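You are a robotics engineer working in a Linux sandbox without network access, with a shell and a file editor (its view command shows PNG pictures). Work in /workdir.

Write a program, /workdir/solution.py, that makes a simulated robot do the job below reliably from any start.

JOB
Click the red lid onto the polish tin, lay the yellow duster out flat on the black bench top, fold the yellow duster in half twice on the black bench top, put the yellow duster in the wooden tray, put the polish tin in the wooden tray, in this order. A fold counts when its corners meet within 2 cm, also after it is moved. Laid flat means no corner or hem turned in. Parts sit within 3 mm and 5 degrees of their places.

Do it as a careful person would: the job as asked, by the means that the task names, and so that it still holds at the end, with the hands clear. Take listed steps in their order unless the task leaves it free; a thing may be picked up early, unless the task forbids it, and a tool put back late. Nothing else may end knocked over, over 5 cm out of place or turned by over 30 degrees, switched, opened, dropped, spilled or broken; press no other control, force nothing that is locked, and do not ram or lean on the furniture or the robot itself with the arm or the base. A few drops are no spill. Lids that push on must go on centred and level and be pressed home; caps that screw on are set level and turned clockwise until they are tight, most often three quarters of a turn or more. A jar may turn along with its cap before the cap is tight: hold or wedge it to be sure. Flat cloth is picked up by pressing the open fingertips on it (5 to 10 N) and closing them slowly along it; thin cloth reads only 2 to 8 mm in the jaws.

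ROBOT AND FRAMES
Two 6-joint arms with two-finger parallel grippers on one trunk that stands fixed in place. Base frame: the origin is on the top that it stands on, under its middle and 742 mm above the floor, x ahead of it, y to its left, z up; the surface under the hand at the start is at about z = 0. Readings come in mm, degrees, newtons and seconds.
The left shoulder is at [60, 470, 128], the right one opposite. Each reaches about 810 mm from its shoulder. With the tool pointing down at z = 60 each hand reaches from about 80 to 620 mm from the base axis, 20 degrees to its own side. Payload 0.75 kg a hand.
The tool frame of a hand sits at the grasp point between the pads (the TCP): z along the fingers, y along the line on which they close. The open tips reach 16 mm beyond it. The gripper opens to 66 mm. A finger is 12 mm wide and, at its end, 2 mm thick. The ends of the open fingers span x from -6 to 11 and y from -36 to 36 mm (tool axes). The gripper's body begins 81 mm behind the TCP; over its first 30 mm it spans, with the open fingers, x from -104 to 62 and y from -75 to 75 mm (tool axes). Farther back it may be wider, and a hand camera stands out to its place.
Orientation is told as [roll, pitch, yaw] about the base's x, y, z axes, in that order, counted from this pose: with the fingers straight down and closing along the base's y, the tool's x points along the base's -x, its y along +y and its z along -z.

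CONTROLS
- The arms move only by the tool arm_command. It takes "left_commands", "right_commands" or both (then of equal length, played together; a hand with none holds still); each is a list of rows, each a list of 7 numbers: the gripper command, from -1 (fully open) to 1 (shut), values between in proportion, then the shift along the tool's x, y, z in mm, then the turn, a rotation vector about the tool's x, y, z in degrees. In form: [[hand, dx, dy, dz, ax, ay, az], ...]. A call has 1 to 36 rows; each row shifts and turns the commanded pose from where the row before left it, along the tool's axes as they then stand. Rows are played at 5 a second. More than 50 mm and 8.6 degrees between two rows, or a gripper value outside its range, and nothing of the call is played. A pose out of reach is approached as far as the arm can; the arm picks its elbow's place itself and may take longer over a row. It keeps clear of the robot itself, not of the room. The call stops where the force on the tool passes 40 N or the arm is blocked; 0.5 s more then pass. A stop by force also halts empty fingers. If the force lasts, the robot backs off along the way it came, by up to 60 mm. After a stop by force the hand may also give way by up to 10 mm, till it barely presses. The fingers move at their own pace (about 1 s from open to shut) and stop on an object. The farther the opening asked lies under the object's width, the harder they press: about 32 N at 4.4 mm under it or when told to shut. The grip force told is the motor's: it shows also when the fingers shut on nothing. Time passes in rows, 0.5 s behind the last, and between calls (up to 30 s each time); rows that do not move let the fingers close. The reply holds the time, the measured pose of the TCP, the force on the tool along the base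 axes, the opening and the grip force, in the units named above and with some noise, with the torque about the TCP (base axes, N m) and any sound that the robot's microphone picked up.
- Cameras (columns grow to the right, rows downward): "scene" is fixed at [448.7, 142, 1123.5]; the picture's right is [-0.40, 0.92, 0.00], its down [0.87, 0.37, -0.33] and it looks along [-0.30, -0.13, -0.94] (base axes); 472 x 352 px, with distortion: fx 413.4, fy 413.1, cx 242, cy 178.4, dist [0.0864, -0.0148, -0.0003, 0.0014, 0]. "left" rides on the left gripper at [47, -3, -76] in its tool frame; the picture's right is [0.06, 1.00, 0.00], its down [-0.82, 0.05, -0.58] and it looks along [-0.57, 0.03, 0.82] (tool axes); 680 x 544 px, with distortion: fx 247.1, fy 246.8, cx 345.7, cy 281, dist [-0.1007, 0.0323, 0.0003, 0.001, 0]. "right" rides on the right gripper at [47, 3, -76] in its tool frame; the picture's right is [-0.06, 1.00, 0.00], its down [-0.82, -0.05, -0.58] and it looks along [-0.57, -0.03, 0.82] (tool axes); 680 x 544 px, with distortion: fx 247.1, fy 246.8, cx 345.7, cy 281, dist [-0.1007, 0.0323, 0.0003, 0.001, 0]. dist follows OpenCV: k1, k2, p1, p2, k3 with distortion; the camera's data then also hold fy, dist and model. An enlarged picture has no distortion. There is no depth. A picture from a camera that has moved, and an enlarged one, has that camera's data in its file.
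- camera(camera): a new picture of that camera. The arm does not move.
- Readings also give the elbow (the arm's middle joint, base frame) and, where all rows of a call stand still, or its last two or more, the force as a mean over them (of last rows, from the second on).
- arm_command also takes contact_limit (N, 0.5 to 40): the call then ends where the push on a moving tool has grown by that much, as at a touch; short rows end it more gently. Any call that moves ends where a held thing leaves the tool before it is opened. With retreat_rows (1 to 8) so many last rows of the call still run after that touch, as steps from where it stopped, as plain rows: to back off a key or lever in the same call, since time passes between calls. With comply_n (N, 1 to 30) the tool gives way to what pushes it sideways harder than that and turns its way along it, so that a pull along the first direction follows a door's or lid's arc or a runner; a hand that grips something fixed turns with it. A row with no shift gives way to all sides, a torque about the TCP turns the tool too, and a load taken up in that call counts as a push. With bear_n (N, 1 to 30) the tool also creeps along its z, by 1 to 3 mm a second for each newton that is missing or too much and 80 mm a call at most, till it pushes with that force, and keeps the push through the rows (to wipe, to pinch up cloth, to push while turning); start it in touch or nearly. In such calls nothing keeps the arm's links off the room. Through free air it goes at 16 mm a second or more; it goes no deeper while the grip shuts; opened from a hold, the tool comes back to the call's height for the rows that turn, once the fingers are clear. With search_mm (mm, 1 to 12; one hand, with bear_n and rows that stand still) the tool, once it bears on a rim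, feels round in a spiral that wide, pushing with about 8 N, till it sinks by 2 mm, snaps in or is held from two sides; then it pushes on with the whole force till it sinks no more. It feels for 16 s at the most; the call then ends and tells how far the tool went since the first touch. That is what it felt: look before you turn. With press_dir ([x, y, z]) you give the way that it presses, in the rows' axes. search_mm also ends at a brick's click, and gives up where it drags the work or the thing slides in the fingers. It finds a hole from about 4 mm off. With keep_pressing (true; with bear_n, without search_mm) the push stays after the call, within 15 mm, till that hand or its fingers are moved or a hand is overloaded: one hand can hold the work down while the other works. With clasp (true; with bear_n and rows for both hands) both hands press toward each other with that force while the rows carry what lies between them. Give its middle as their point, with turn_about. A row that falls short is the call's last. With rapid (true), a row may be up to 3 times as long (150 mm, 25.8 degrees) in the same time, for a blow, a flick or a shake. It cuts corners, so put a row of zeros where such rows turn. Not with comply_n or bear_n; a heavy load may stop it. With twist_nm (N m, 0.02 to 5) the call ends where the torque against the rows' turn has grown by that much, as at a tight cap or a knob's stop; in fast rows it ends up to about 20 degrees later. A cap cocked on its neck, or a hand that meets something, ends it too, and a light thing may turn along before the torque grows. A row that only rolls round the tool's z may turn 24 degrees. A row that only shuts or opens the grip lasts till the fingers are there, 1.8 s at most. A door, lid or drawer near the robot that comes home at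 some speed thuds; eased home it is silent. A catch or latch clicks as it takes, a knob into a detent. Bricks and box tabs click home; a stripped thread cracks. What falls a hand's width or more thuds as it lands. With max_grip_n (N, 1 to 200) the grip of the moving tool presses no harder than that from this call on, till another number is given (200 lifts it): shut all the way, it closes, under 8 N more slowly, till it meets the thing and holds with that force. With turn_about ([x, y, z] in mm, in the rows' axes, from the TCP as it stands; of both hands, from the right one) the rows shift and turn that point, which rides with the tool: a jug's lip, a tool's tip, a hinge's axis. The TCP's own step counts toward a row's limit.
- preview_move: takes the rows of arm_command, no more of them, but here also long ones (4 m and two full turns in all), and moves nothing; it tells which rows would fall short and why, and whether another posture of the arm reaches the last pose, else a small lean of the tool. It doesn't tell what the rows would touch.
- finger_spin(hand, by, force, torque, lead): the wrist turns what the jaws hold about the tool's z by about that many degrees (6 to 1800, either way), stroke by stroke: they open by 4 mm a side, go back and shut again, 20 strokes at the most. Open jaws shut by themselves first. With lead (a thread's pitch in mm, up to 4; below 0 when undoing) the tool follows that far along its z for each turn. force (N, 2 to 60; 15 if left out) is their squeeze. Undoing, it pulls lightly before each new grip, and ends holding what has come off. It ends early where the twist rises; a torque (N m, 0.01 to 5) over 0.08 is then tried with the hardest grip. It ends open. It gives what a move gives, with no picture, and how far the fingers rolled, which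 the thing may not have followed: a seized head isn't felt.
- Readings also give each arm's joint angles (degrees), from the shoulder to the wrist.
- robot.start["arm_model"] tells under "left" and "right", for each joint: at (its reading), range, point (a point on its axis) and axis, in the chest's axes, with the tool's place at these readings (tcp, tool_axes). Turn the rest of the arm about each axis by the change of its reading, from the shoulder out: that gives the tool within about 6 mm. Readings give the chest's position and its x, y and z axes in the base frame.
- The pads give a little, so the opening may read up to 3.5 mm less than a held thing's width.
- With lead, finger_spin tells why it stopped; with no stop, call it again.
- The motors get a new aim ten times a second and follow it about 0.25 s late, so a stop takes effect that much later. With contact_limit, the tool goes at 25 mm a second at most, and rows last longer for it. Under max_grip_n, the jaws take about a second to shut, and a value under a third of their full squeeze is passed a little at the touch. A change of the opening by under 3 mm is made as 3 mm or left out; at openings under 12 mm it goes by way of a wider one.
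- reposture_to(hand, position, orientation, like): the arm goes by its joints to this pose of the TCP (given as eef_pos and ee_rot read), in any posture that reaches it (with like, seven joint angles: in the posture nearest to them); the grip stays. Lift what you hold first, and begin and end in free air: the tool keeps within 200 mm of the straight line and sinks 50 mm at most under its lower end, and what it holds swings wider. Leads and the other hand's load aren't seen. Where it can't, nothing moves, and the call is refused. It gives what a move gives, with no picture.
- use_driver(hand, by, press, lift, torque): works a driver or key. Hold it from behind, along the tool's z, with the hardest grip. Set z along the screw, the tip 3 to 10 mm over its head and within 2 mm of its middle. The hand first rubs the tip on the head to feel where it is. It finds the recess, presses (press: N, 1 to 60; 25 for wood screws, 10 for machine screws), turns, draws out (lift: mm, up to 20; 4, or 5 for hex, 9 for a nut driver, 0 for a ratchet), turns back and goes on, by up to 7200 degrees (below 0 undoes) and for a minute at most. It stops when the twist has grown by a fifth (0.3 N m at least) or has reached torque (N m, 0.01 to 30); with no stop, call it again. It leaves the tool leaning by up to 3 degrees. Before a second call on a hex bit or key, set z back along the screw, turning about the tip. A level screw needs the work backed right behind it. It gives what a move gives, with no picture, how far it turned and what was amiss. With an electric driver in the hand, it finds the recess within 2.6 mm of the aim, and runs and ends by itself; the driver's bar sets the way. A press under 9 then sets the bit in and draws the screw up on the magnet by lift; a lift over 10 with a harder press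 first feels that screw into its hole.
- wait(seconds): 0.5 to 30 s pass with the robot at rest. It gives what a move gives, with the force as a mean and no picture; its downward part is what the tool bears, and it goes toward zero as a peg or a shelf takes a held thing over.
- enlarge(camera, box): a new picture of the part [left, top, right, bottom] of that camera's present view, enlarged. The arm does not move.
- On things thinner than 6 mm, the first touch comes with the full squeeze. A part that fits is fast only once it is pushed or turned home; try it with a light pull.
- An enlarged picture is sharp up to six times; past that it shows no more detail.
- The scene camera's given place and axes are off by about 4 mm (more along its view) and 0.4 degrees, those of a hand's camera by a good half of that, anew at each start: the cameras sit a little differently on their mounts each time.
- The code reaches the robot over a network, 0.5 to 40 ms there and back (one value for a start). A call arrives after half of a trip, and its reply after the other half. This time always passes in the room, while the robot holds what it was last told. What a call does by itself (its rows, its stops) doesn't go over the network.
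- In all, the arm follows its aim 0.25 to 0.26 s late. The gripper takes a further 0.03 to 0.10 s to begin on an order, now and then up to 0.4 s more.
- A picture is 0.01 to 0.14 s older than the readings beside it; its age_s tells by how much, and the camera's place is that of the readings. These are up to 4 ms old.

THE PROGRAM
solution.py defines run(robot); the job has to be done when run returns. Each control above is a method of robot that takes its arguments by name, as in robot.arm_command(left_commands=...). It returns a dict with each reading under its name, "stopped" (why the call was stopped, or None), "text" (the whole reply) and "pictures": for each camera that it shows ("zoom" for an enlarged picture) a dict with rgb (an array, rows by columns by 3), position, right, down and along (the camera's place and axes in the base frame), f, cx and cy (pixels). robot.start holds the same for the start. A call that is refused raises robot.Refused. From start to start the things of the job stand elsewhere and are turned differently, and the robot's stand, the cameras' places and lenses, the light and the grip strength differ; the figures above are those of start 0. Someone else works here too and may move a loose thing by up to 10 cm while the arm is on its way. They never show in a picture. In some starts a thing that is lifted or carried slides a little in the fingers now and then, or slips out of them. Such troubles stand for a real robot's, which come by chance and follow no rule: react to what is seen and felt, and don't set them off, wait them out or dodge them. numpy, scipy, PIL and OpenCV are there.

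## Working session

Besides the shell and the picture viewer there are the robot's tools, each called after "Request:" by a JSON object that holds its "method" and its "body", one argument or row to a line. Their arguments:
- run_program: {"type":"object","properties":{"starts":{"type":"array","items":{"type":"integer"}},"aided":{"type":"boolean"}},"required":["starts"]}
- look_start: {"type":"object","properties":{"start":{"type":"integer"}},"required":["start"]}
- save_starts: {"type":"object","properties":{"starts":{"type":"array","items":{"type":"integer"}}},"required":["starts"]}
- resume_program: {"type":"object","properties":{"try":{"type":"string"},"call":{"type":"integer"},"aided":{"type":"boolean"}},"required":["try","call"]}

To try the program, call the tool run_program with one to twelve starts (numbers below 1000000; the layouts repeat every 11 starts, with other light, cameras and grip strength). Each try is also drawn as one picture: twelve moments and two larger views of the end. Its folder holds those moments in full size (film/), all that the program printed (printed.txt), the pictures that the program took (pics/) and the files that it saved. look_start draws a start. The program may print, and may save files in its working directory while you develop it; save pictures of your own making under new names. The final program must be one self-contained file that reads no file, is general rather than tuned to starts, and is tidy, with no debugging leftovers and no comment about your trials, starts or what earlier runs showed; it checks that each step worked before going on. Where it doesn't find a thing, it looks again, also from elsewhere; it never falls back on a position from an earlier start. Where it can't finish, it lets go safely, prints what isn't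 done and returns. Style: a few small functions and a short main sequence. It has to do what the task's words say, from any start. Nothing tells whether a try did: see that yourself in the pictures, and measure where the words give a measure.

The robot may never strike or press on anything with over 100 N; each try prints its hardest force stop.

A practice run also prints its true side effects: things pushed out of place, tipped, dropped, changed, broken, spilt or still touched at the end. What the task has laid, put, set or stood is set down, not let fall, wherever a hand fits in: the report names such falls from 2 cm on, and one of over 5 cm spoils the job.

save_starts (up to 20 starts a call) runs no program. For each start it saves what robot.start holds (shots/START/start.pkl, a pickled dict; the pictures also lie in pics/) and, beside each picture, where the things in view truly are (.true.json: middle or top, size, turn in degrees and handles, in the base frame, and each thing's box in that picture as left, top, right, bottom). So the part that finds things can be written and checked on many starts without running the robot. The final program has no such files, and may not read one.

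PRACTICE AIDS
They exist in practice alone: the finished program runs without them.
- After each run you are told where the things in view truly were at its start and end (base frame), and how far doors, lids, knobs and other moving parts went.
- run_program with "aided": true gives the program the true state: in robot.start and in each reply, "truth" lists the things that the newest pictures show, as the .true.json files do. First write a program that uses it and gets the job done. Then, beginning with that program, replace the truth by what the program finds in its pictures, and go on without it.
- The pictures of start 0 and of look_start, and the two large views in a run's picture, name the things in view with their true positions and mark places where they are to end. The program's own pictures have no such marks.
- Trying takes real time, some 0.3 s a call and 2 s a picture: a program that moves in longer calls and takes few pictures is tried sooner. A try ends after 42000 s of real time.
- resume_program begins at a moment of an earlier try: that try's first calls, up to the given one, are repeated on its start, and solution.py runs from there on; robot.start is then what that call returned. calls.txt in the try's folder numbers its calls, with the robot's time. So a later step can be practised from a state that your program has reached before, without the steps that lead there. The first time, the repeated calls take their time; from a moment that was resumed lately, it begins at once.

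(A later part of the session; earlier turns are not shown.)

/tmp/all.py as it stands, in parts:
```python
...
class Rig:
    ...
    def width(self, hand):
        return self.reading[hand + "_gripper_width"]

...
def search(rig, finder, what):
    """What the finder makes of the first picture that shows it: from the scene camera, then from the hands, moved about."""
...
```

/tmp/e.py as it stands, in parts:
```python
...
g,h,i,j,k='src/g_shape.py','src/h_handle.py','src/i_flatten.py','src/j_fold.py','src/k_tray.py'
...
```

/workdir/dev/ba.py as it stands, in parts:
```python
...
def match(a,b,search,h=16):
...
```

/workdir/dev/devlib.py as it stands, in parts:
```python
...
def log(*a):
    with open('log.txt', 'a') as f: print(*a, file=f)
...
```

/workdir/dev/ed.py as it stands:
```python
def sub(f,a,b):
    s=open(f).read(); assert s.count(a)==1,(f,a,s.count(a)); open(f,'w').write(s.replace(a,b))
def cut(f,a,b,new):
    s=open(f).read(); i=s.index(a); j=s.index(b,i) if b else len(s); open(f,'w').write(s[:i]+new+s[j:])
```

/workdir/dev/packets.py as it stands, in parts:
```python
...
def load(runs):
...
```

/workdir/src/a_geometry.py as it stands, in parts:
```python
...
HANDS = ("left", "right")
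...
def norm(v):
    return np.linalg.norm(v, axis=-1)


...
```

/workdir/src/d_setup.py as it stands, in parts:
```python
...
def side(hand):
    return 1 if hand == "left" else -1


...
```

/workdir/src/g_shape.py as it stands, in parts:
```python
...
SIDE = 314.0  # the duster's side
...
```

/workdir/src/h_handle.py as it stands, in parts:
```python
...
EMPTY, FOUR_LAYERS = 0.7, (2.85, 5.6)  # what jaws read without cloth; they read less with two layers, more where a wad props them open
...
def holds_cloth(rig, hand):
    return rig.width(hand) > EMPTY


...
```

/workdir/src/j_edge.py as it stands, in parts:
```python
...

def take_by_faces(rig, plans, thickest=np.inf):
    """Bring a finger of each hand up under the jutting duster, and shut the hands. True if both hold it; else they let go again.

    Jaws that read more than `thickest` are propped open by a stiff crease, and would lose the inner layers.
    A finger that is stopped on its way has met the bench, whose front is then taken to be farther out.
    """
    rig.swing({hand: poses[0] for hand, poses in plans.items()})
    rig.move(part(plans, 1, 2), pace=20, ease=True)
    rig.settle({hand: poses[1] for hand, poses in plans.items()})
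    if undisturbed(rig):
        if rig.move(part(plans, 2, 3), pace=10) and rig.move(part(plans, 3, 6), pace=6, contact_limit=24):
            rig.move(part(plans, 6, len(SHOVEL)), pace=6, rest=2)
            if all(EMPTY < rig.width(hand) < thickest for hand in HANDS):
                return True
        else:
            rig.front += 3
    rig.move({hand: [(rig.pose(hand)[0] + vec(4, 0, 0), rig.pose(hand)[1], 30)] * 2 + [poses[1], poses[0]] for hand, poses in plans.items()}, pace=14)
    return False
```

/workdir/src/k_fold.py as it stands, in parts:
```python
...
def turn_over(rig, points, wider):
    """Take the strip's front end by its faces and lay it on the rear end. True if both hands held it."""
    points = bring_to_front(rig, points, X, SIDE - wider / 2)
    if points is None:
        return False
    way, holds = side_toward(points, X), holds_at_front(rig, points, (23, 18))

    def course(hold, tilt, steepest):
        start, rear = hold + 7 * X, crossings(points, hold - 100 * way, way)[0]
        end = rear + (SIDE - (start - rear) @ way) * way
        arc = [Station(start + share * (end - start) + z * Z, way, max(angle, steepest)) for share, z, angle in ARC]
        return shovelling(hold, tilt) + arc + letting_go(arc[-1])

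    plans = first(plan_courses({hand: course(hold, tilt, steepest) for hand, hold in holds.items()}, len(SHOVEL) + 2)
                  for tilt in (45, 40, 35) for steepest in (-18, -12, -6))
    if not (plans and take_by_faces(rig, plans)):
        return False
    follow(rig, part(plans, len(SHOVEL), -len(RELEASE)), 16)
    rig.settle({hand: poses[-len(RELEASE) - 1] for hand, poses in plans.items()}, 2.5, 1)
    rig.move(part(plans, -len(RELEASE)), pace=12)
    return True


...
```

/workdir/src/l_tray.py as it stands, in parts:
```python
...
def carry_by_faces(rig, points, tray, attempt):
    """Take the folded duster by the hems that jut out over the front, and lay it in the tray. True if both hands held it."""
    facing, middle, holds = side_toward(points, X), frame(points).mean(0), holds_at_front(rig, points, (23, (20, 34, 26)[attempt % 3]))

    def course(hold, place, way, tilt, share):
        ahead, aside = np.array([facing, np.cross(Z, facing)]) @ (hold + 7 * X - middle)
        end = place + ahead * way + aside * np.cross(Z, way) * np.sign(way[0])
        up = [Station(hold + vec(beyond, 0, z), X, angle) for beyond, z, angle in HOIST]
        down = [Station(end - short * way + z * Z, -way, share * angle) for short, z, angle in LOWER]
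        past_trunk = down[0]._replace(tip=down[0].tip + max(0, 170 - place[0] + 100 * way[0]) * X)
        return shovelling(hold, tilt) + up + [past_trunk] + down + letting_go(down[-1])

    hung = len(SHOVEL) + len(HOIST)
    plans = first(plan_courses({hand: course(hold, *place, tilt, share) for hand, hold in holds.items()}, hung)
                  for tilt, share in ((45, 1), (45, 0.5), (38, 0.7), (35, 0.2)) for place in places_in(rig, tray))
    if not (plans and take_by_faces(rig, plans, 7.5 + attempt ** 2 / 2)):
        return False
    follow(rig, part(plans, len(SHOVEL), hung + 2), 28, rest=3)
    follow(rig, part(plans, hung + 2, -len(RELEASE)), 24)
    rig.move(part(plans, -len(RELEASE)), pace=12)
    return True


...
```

View /workdir/v/a.png

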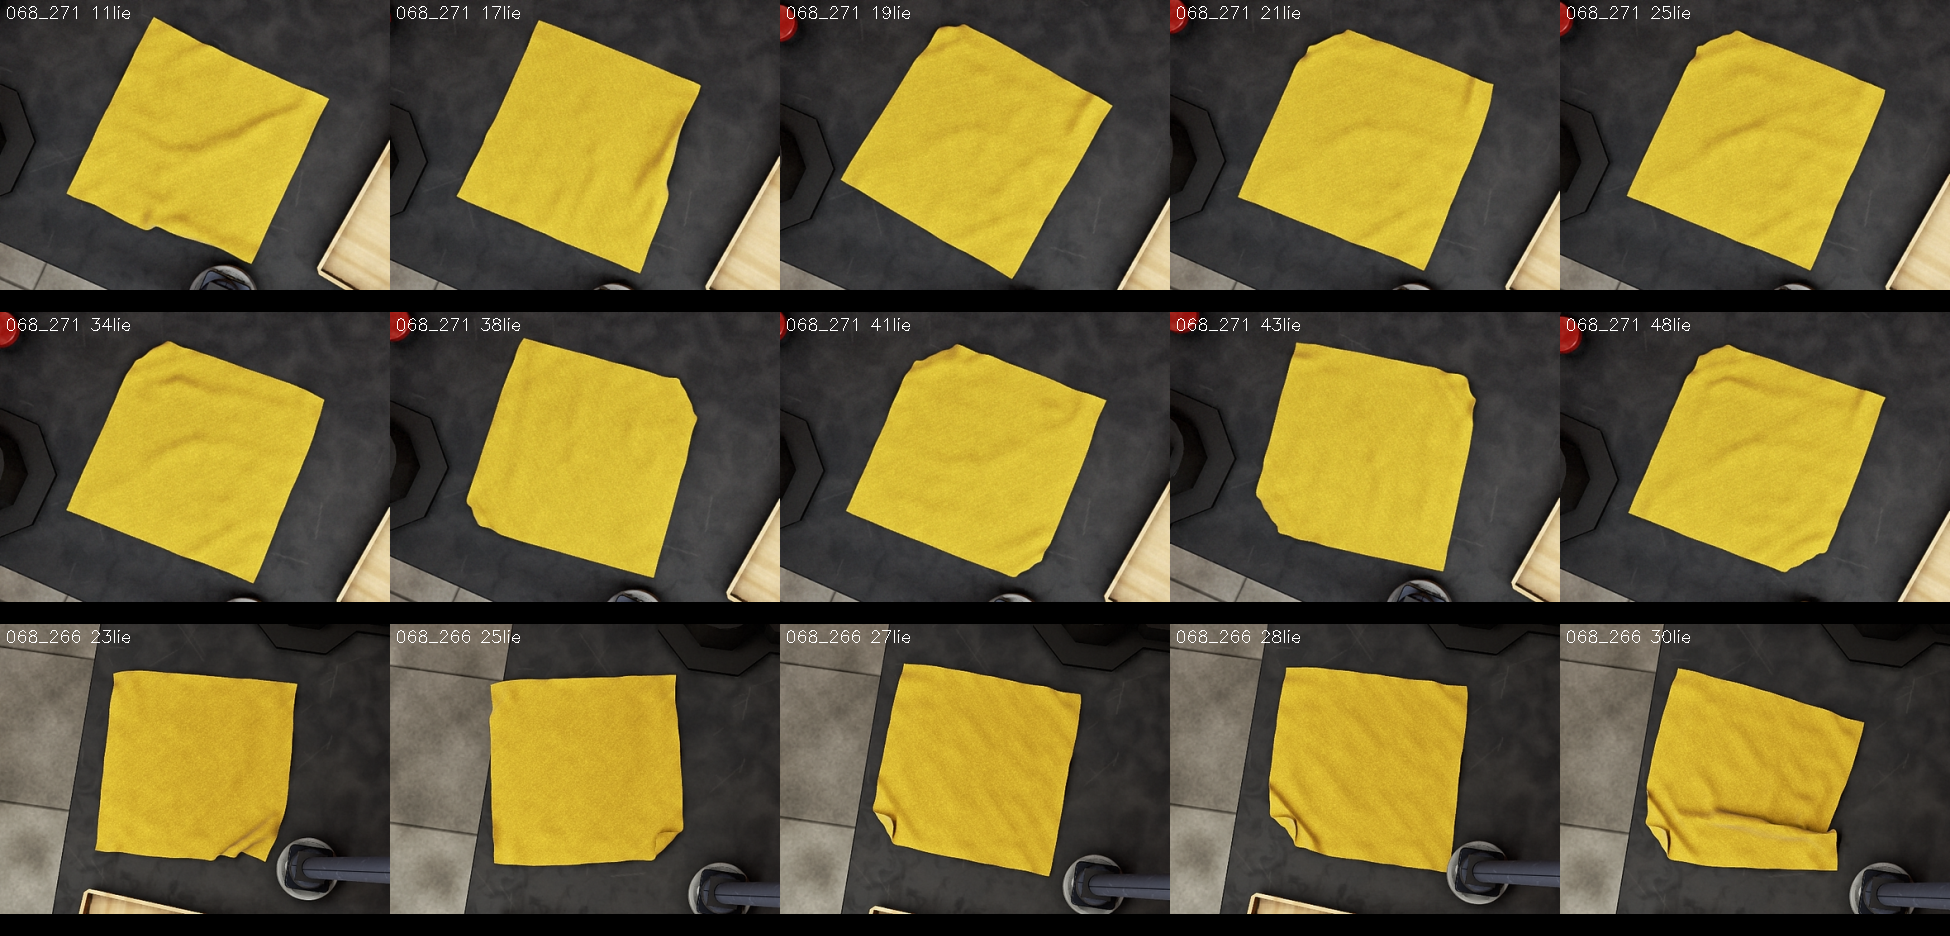

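```bash
cd /workdir; python3 - <<'EOF'
import json,glob,cv2,numpy as np
for n in (7,18):
    T=json.load(open(f'shots/{n}/pics/000_scene.true.json'))['things']
    for t in T:
        if 'bench' in t['name'] or 'tray' in t['name']: print(n,{k:t[k] for k in t if k!='box'})
ims=[cv2.resize(cv2.imread(f),None,fx=1.6,fy=1.6) for f in ('shots/7/pics/000_scene.png','shots/18/pics/000_scene.png')]
print([i.shape for i in ims]); h=min(i.shape[0] for i in ims)
cv2.imwrite('v/a.png',np.hstack([i[:h] for i in ims]))
EOF
ls runs | grep -E "start(7|18|29|40|106|117|205|227|260|271)$" | tr '\n' ' '
```

```text
7 {'name': 'black bench top', 'top': [260.0, -50.0, 0.0], 'size': [1280.0, 620.0], 'yaw': -90.0}
7 {'name': 'wooden tray', 'top': [235.0, -248.0, 6.0], 'size': [226.0, 306.0], 'yaw': -97.0}
7 {'name': 'wooden tray', 'centre': [235.0, -248.0, 14.0], 'size': [240.0, 320.0, 28.0], 'yaw': -97.0, 'tilt': 0, 'foot_top_z': [0.0, 28.0]}
18 {'name': 'black bench top', 'top': [260.0, -50.0, 0.0], 'size': [1280.0, 620.0], 'yaw': -90.0}
18 {'name': 'wooden tray', 'top': [235.0, -248.0, 6.0], 'size': [226.0, 306.0], 'yaw': -97.0}
18 {'name': 'wooden tray', 'centre': [235.0, -248.0, 14.0], 'size': [240.0, 320.0, 28.0], 'yaw': -97.0, 'tilt': 0, 'foot_top_z': [0.0, 28.0]}
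[(563, 755, 3), (563, 755, 3)]
006_start7 011_start7 035_start7 038_start7 043_start106 043_start117 044_start106 044_start117 049_start205 053_start117 054_start117 060_start227 063_start260 068_start271 
```

View /workdir/v/a.png

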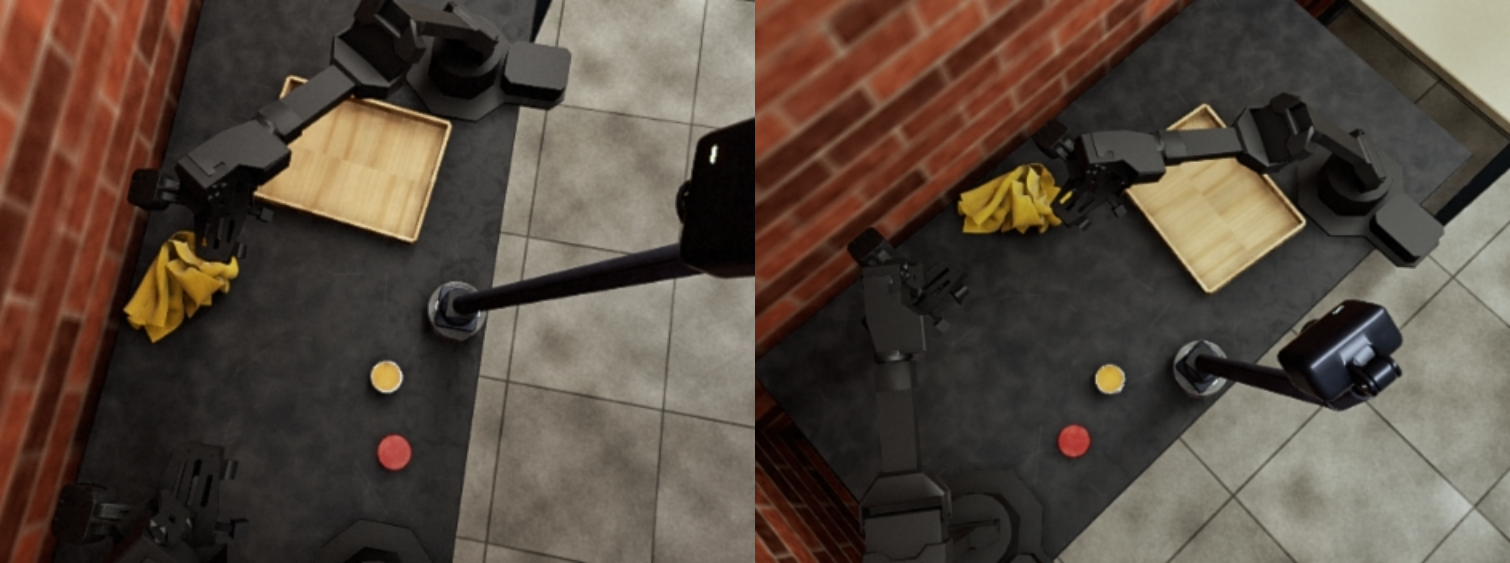

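```bash
cd /workdir; python3 - <<'EOF'
import re,glob
for f in sorted(glob.glob('runs/0[4-6]*_start*/log.txt')):
    L=open(f).read().splitlines(); out=[]; step=None
    for l in L:
        m=re.match(r'> (fold_once|fold_again|put_in_tray|lay_out|move_tin)',l)
        if m: step=m.group(1); continue
        if 'LIE' in l and step in('fold_once','fold_again','put_in_tray'):
            m=re.search(r'pairs (\d+) all (\d+)',l)
            if m: out.append({'fold_once':'| 1:%s'%m.group(1),'fold_again':'2:%s'%m.group(2),'put_in_tray':'T:%s'%m.group(2)}[step]); step=None
    if any(o.startswith('2') for o in out): print(f[5:8],f.split('start')[1].split('/')[0],' '.join(out))
EOF
```

```text
041 6 | 1:10 2:12
042 6 2:154
043 100 | 1:12 2:32
043 101 | 1:13 2:15
043 102 | 1:16 2:24
043 103 | 1:19 2:45 | 1:27 2:155
043 104 | 1:11 2:81
043 105 | 1:11 2:13 | 1:13 2:98
043 106 | 1:18 2:121 | 1:12 2:22
043 107 | 1:12 2:18
043 108 | 1:21 2:22
043 109 | 1:11 2:17
043 110 | 1:8 2:30
043 117 | 1:12 2:16
044 100 | 1:25 2:117 | 1:45 2:58
044 103 | 1:19 2:44
044 104 | 1:42 2:53
044 105 | 1:14 2:15
044 107 | 1:45 | 1:32 2:45
044 108 | 1:32 | 1:20 2:37
044 109 | 1:45 | 1:42 2:78
044 110 | 1:28 2:34
046 100 | 1:10 2:11
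047 100 | 1:11 2:17
048 100 | 1:11 2:18
049 200 | 1:10 2:12 T:58 | 1:32 2:22 T:60
049 201 | 1:23 2:43 T:51
049 203 | 1:15 2:26 T:61
049 204 | 1:32 2:33 T:40
049 206 | 1:15 2:19 T:32
049 207 | 1:16 2:34 T:54
049 208 | 1:7 2:15 T:53 | 1:13 2:30
049 209 | 1:12 2:17 T:23
049 210 | 1:19 2:18 T:145
049 212 | 1:19 2:32 T:27
050 100 | 1:18 2:30 T:107
051 100 | 1:10 2:23
052 100 | 1:9 2:15
053 103 | 1:14 2:32 T:26
053 105 | 1:12 2:16 T:20
053 117 | 1:8 2:17 T:17
053 200 | 1:7 2:22 T:17
053 203 | 1:18 2:262
053 208 | 1:5 2:30 T:43
053 210 | 1:6 2:56 T:69
053 212 | 1:9 2:13 T:13
054 100 | 1:17 2:21 | 1:4 2:10
054 103 | 1:9 2:30
054 105 | 1:11 2:15 | 1:12 2:22
054 107 | 1:17 2:291 2:287 2:72
054 110 | 1:28 2:289 2:39
054 117 | 1:29 2:26
054 200 | 1:21 2:32
054 203 | 1:37 2:49
054 208 | 1:11 2:21 | 1:9 2:299 2:60
054 210 | 1:7 2:7
054 212 | 1:17 2:288 2:31 | 1:8 2:42
060 227 | 1:13 2:308 2:275 2:46 T:42
```

```bash
cd /workdir; python3 - <<'EOF'
import sys; sys.path.insert(0,'dev')
from ed import *
f='src/k_fold.py'
sub(f,"end = rear + (SIDE - (start - rear) @ way) * way","end = rear + (SIDE + 6 - (start - rear) @ way) * way + 3 * side(rig.far) * Y")
f='src/j_edge.py'
sub(f,'''def take_by_faces(rig, plans, thickest=np.inf):''','''def take_by_faces(rig, plans, thinnest):''')
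sub(f,'''    Jaws that read more than `thickest` are propped open by a stiff crease, and would lose the inner layers.
''','''    The far hand is at the duster's corners: where its jaws read less than `thinnest`, it has missed a layer.
''')
sub(f,"if all(EMPTY < rig.width(hand) < thickest for hand in HANDS):","if holds_cloth(rig, rig.near) and rig.width(rig.far) > thinnest:")
sub('src/k_fold.py',"take_by_faces(rig, plans))","take_by_faces(rig, plans, TWO_LAYERS))")
f='src/l_tray.py'
sub(f,"(23, (20, 34, 26)[attempt % 3])","(29 + 3 * attempt, 19)")
sub(f,"take_by_faces(rig, plans, 7.5 + attempt ** 2 / 2)","take_by_faces(rig, plans, ALL_LAYERS)")
EOF
grep -h "pinch t\|   shut" runs/068_*/log.txt | grep -o "w=[0-9.]*" | sort | uniq -c | awk '{printf "%s:%s ", $2, $1}'; echo; python3 - <<'EOF'
import re,glob
for f in sorted(glob.glob('/workdir/runs/06[38]_start*/log.txt')):
    L=open(f).read().splitlines(); last=None; out=[]
    for l in L:
        if 'LIE' in l: cov=re.search(r'LIE (\d+).*cover=([\d.]+)',l).groups(); fl=None; op=re.search(r'open ([\d.]+)',l)
        if l.startswith('   flaws'): fl=eval(l[9:])
        if (l.startswith('> sheet') or l.startswith('> fold_once')) and fl:
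            s=' '.join(('f' if c[0]>230 else 'r')+str(c[2])+('' if c[3] else '!') for c in fl if c[2]>10 or not c[3])
            out.append(f"[{cov[0]} {cov[1][:4]} {s}]" if 'sheet' in l else f"FLAT({op.group(1) if op else ''})"); fl=None
    print(f[14:17],f[23:26],' '.join(out))
EOF
```

```text
w=1.7:1 w=1.8:4 w=1.9:1 w=2.0:5 w=2.1:3 w=2.2:6 w=2.3:21 w=2.4:11 w=2.5:27 w=2.6:22 w=2.7:8 w=2.8:7 w=2.9:16 w=3.0:12 w=3.1:4 w=3.2:17 w=3.3:1 w=3.4:4 w=3.5:4 w=3.6:9 w=3.7:1 w=3.8:2 w=3.9:2 w=4.0:3 w=4.1:1 w=4.2:2 w=4.4:1 w=4.5:1 w=4.9:1 w=45.5:1 w=47.6:5 w=47.7:2 w=47.8:3 w=47.9:1 w=48.0:2 w=48.1:2 w=48.2:1 w=48.5:1 w=49.2:1 w=5.2:1 w=50.8:1 w=7.9:1 
063 250 [13 0.96 r55!] [15 1.00 r12! f11] FLAT(0.99)
063 251 FLAT(1.0) [36 0.99 r10!] [38 0.99 r11!]
063 252 [12 0.92 f13 r14 r65!] [14 0.98 r31!] [16 0.99 r21!] FLAT(0.99)
063 253 [16 0.96 ] [18 0.94 ] [20 0.97 r47!] FLAT(1.0) [38 0.89 f11 r41 r31] [41 0.98 ]
063 254 [6 0.95 f40! r51!] [8 0.94 f42! r53!] [12 0.91 r31! f61!] FLAT(1.0)
063 255 [19 0.92 r43! r42! f40!] [21 0.95 f37! r33!] [23 0.99 r14!] [26 0.99 r13! f13] FLAT(1.0)
063 256 [10 0.99 f19!] [12 1.00 r11!] [14 0.97 r16!] [17 0.99 r17] [20 1.00 r11!] [22 1.00 r17!] [24 1.00 r16!] [26 1.00 r14!] FLAT(1.0)
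063 257 
063 258 [17 0.94 f67! r14 r14!] [18 0.89 f18 r28! r24 f16] FLAT(1.0)
063 259 FLAT(0.97)
063 260 [7 0.90 f41! f58!] [11 0.96 f31!] [15 0.98 r20!] [18 0.98 r16!] [24 0.99 f13!] [28 0.96 f37! r37!] [30 0.92 f40! r61!] [36 0.93 f47! r12 r39!] [38 0.96 f44! r31!] [42 0.95 f43! r34!]
063 261 [10 0.95 r18] [12 1.00 r10!] FLAT(1.0)
068 262 FLAT(0.98)
068 263 [15 0.90 r28 r45! f18] FLAT(1.0)
068 264 FLAT(0.99)
068 265 [7 0.98 ] FLAT(1.0)
068 266 [19 0.91 r68!] [23 0.96 r26] [25 0.97 r37!] [27 0.97 f41!] [28 0.95 f51!]
068 267 [14 1.00 r12!] [21 0.98 f14] FLAT(0.99)
068 268 FLAT(1.0)
068 269 FLAT(1.0)
068 270 [7 0.88 f24 r24 r13 f33] FLAT(1.0) [34 0.98 ] FLAT(1.0)
068 271 [11 0.91 f11 r19] [17 0.93 f17] [19 0.98 f24!] [21 0.97 f40!] [26 0.98 f36!] [30 0.97 f36!] [34 0.98 f33!] [38 0.97 f32! r26!] [41 0.97 f41! r26!] [45 0.97 f22! r38!]
068 272 [8 0.89 f16 r47] [10 1.00 r15!] FLAT(1.0)
068 273 [12 0.96 f14 r15!] FLAT(1.0)
```

```bash
cd /workdir; grep -l "rapid\|pace=1[0-9][0-9]\|fling\|flick" dev/e*.py old -r 2>/dev/null | head -20; cat > dev/o52.py <<'EOF'
import numpy as np, itertools
def run(L,rows,clear,tau,damp,n=None):
    n=int(round(L/15.7)); l=L/n; dt=5e-4; g=9810.
    P=np.stack([np.zeros(n+1),clear+L-l*np.arange(n+1)],1); V=np.zeros_like(P); cmd=np.vstack([[0,0],np.cumsum(rows,0)])+P[0]; a=P[0].copy(); b=a.copy()
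    K=g*l*6.  # bending, per unit mass
    for k in range(int(1.6/dt)):
        t=k*dt; c=np.array([np.interp(t,0.2*np.arange(len(cmd)),cmd[:,i]) for i in (0,1)]); a+=(c-a)*dt/tau; b+=(a-b)*dt/tau
        D=P[:-2]-2*P[1:-1]+P[2:]; F=np.zeros_like(P); F[:-2]-=D; F[1:-1]+=2*D; F[2:]-=D
        V+=dt*(F*K/l**2+[0,-g]-damp*V); Q=P+dt*V; Q[0]=b
        for _ in range(6):
            for s in (0,1):
                d=Q[s+1::2]-Q[s:-1:2]; m=np.linalg.norm(d,axis=1)[:,None]; e=d*(1-l/m)/2; Q[s:-1:2]+=e; Q[s+1::2]-=e; Q[0]=b
        V=(Q-P)/dt; P=Q
        if P[:,1].min()<1:
            d=P[-3]-P[-1]; return t,np.degrees(np.arctan2(d[0],d[1])),P[-1,0],b[0],b[1],V[-1,0]
    return [np.nan]*6
np.set_printoptions(precision=2,suppress=True)
for L,paths in ((314,[[(110,-15),(110,-70),(80,-110),(60,-110)],[(140,-30),(110,-100),(70,-120),(40,-70)],[(100,-40),(100,-90),(80,-110),(60,-80)],[(-70,0),(0,0),(140,-20),(110,-100),(70,-120),(40,-70)]]),
                (157,[[(100,-30),(80,-80),(40,-50)],[(140,-50),(60,-100),(20,-15)],[(120,-70),(80,-85),(20,-10)],[(70,-25),(70,-60),(50,-70)]])):
    for p in paths:
        print(L,p)
        for tau,damp in ((0.05,0.5),(0.1,0.5),(0.1,3)):
            print('   ',tau,damp,*[np.array(run(L,p,c,tau,damp))[[0,1,2,3]] for c in (12,24,40)])
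EOF
time python3 dev/o52.py
```

```text
old/src_048/c_rig.py
old/src_044/c_rig.py
old/src_043/c_rig.py
old/src_038/c_rig.py
old/src_059/c_rig.py
old/dev_033/fake.py
old/src_068/c_rig.py
old/src_049/c_rig.py
old/src_053/c_rig.py
old/src_033/c_rig.py
old/src_041/c_rig.py
old/src_060/c_rig.py
old/src_063/c_rig.py
old/src_054/c_rig.py
old/src_035/c_rig.py
old/src_052/c_rig.py
314 [(110, -15), (110, -70), (80, -110), (60, -110)]
    0.05 0.5 [  0.39  50.53  28.38 161.25] [  0.42  46.39  47.62 175.19] [  0.44  39.18  71.63 189.21]
    0.1 0.5 [  0.4   30.95  11.89 115.75] [  0.45  30.88  35.86 140.95] [  0.49  27.01  64.14 161.87]
    0.1 3 [  0.4   26.13   7.56 116.5 ] [  0.46  28.44  28.8  147.23] [  0.51  27.51  52.88 171.38]
314 [(140, -30), (110, -100), (70, -120), (40, -70)]
    0.05 0.5 [  0.38  65.93  23.39 181.05] [  0.4   65.5   41.21 194.58] [  0.42  62.39  60.86 207.05]
    0.1 0.5 [ 0.33 22.39 -2.79 99.78] [  0.41  40.57  18.6  144.47] [  0.45  40.65  43.72 167.21]
    0.1 3 [ 0.32 15.97 -2.6  97.65] [  0.41  34.38  11.36 145.29] [  0.46  36.89  32.94 172.76]
314 [(100, -40), (100, -90), (80, -110), (60, -80)]
    0.05 0.5 [ 0.16  0.13 -0.02 36.29] [ 0.26  6.41 -2.2  83.15] [  0.36  47.59   7.91 132.65]
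    0.1 0.5 [ 0.22 -0.68  0.11 33.2 ] [ 0.31 12.35 -2.31 68.48] [  0.4   28.82   9.16 105.69]
    0.1 3 [ 0.22 -0.57  0.09 33.69] [ 0.31  9.06 -1.89 68.69] [  0.4   23.91   4.7  106.14]
314 [(-70, 0), (0, 0), (140, -20), (110, -100), (70, -120), (40, -70)]
    0.05 0.5 [  0.83  60.36 -50.15 139.48] [  0.84  58.11 -36.56 145.82] [  0.85  54.74 -18.13 153.43]
    0.1 0.5 [  0.85  44.43 -67.07  99.42] [  0.87  42.17 -50.41 109.32] [  0.9   38.62 -27.75 120.99]
    0.1 3 [  0.84  40.06 -69.49  94.12] [  0.87  39.23 -53.34 109.58] [  0.9   37.39 -33.36 125.46]
157 [(100, -30), (80, -80), (40, -50)]
    0.05 0.5 [ 0.28 41.4  17.98 89.07] [  0.31  38.35  36.5  103.16] [  0.34  32.26  59.86 116.67]
    0.1 0.5 [ 0.29 24.41  7.97 58.01] [ 0.35 24.74 29.88 80.07] [ 0.4  17.41 58.52 99.27]
    0.1 3 [ 0.29 23.64  6.54 59.87] [ 0.36 25.88 26.41 84.16] [  0.41  21.83  51.12 104.8 ]
157 [(140, -50), (60, -100), (20, -15)]
    0.05 0.5 [  0.28  59.52  29.74 121.95] [  0.31  58.24  46.69 133.01] [  0.33  56.72  65.57 142.82]
    0.1 0.5 [ 0.26 30.64  3.22 66.63] [ 0.32 37.16 25.77 94.03] [  0.36  34.32  49.89 110.89]
    0.1 3 [ 0.27 28.72  2.13 68.02] [ 0.33 37.49 23.08 98.44] [  0.38  35.97  44.55 116.31]
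157 [(120, -70), (80, -85), (20, -10)]
    0.05 0.5 [ 0.12 -1.9   0.25 24.31] [ 0.23 46.26  0.74 82.67] [  0.29  51.19  27.93 110.68]
    0.1 0.5 [ 0.17  2.96 -0.93 22.32] [ 0.26 25.81  1.2  56.31] [ 0.33 32.34 22.65 84.41]
    0.1 3 [ 0.17  2.46 -0.82 22.63] [ 0.26 23.51  0.03 56.73] [ 0.34 33.09 19.16 88.29]
157 [(70, -25), (70, -60), (50, -70)]
    0.05 0.5 [ 0.25 28.42  3.75 54.49] [ 0.31 25.96 24.29 73.27] [ 0.35 17.2  51.91 89.73]
    0.1 0.5 [ 0.28 16.64  4.2  39.26] [ 0.36 16.39 24.86 60.87] [ 0.42  9.48 55.2  81.67]
    0.1 3 [ 0.29 15.79  3.   39.8 ] [ 0.37 17.85 21.03 63.48] [ 0.43 14.75 46.27 85.36]
real	0m8.350s
user	0m8.414s
sys	0m0.008s
```

```bash
cd /workdir; ls; wc -l src/*.py; cat build.sh
```

```text
__pycache__
build.sh
dev
old
pics
runs
shots
solution.py
src
start0
v
  241 src/a_geometry.py
  124 src/b_calib.py
  141 src/c_rig.py
   64 src/d_setup.py
  103 src/e_find.py
  157 src/f_tin.py
  135 src/g_shape.py
  195 src/h_handle.py
  249 src/i_flatten.py
  155 src/j_edge.py
   93 src/k_fold.py
  133 src/l_tray.py
   38 src/m_main.py
 1828 total
#!/bin/bash
cd /workdir; cat src/[a-y]_*.py dev/devlib.py "$@" > solution.py; python3 -m py_compile solution.py
```

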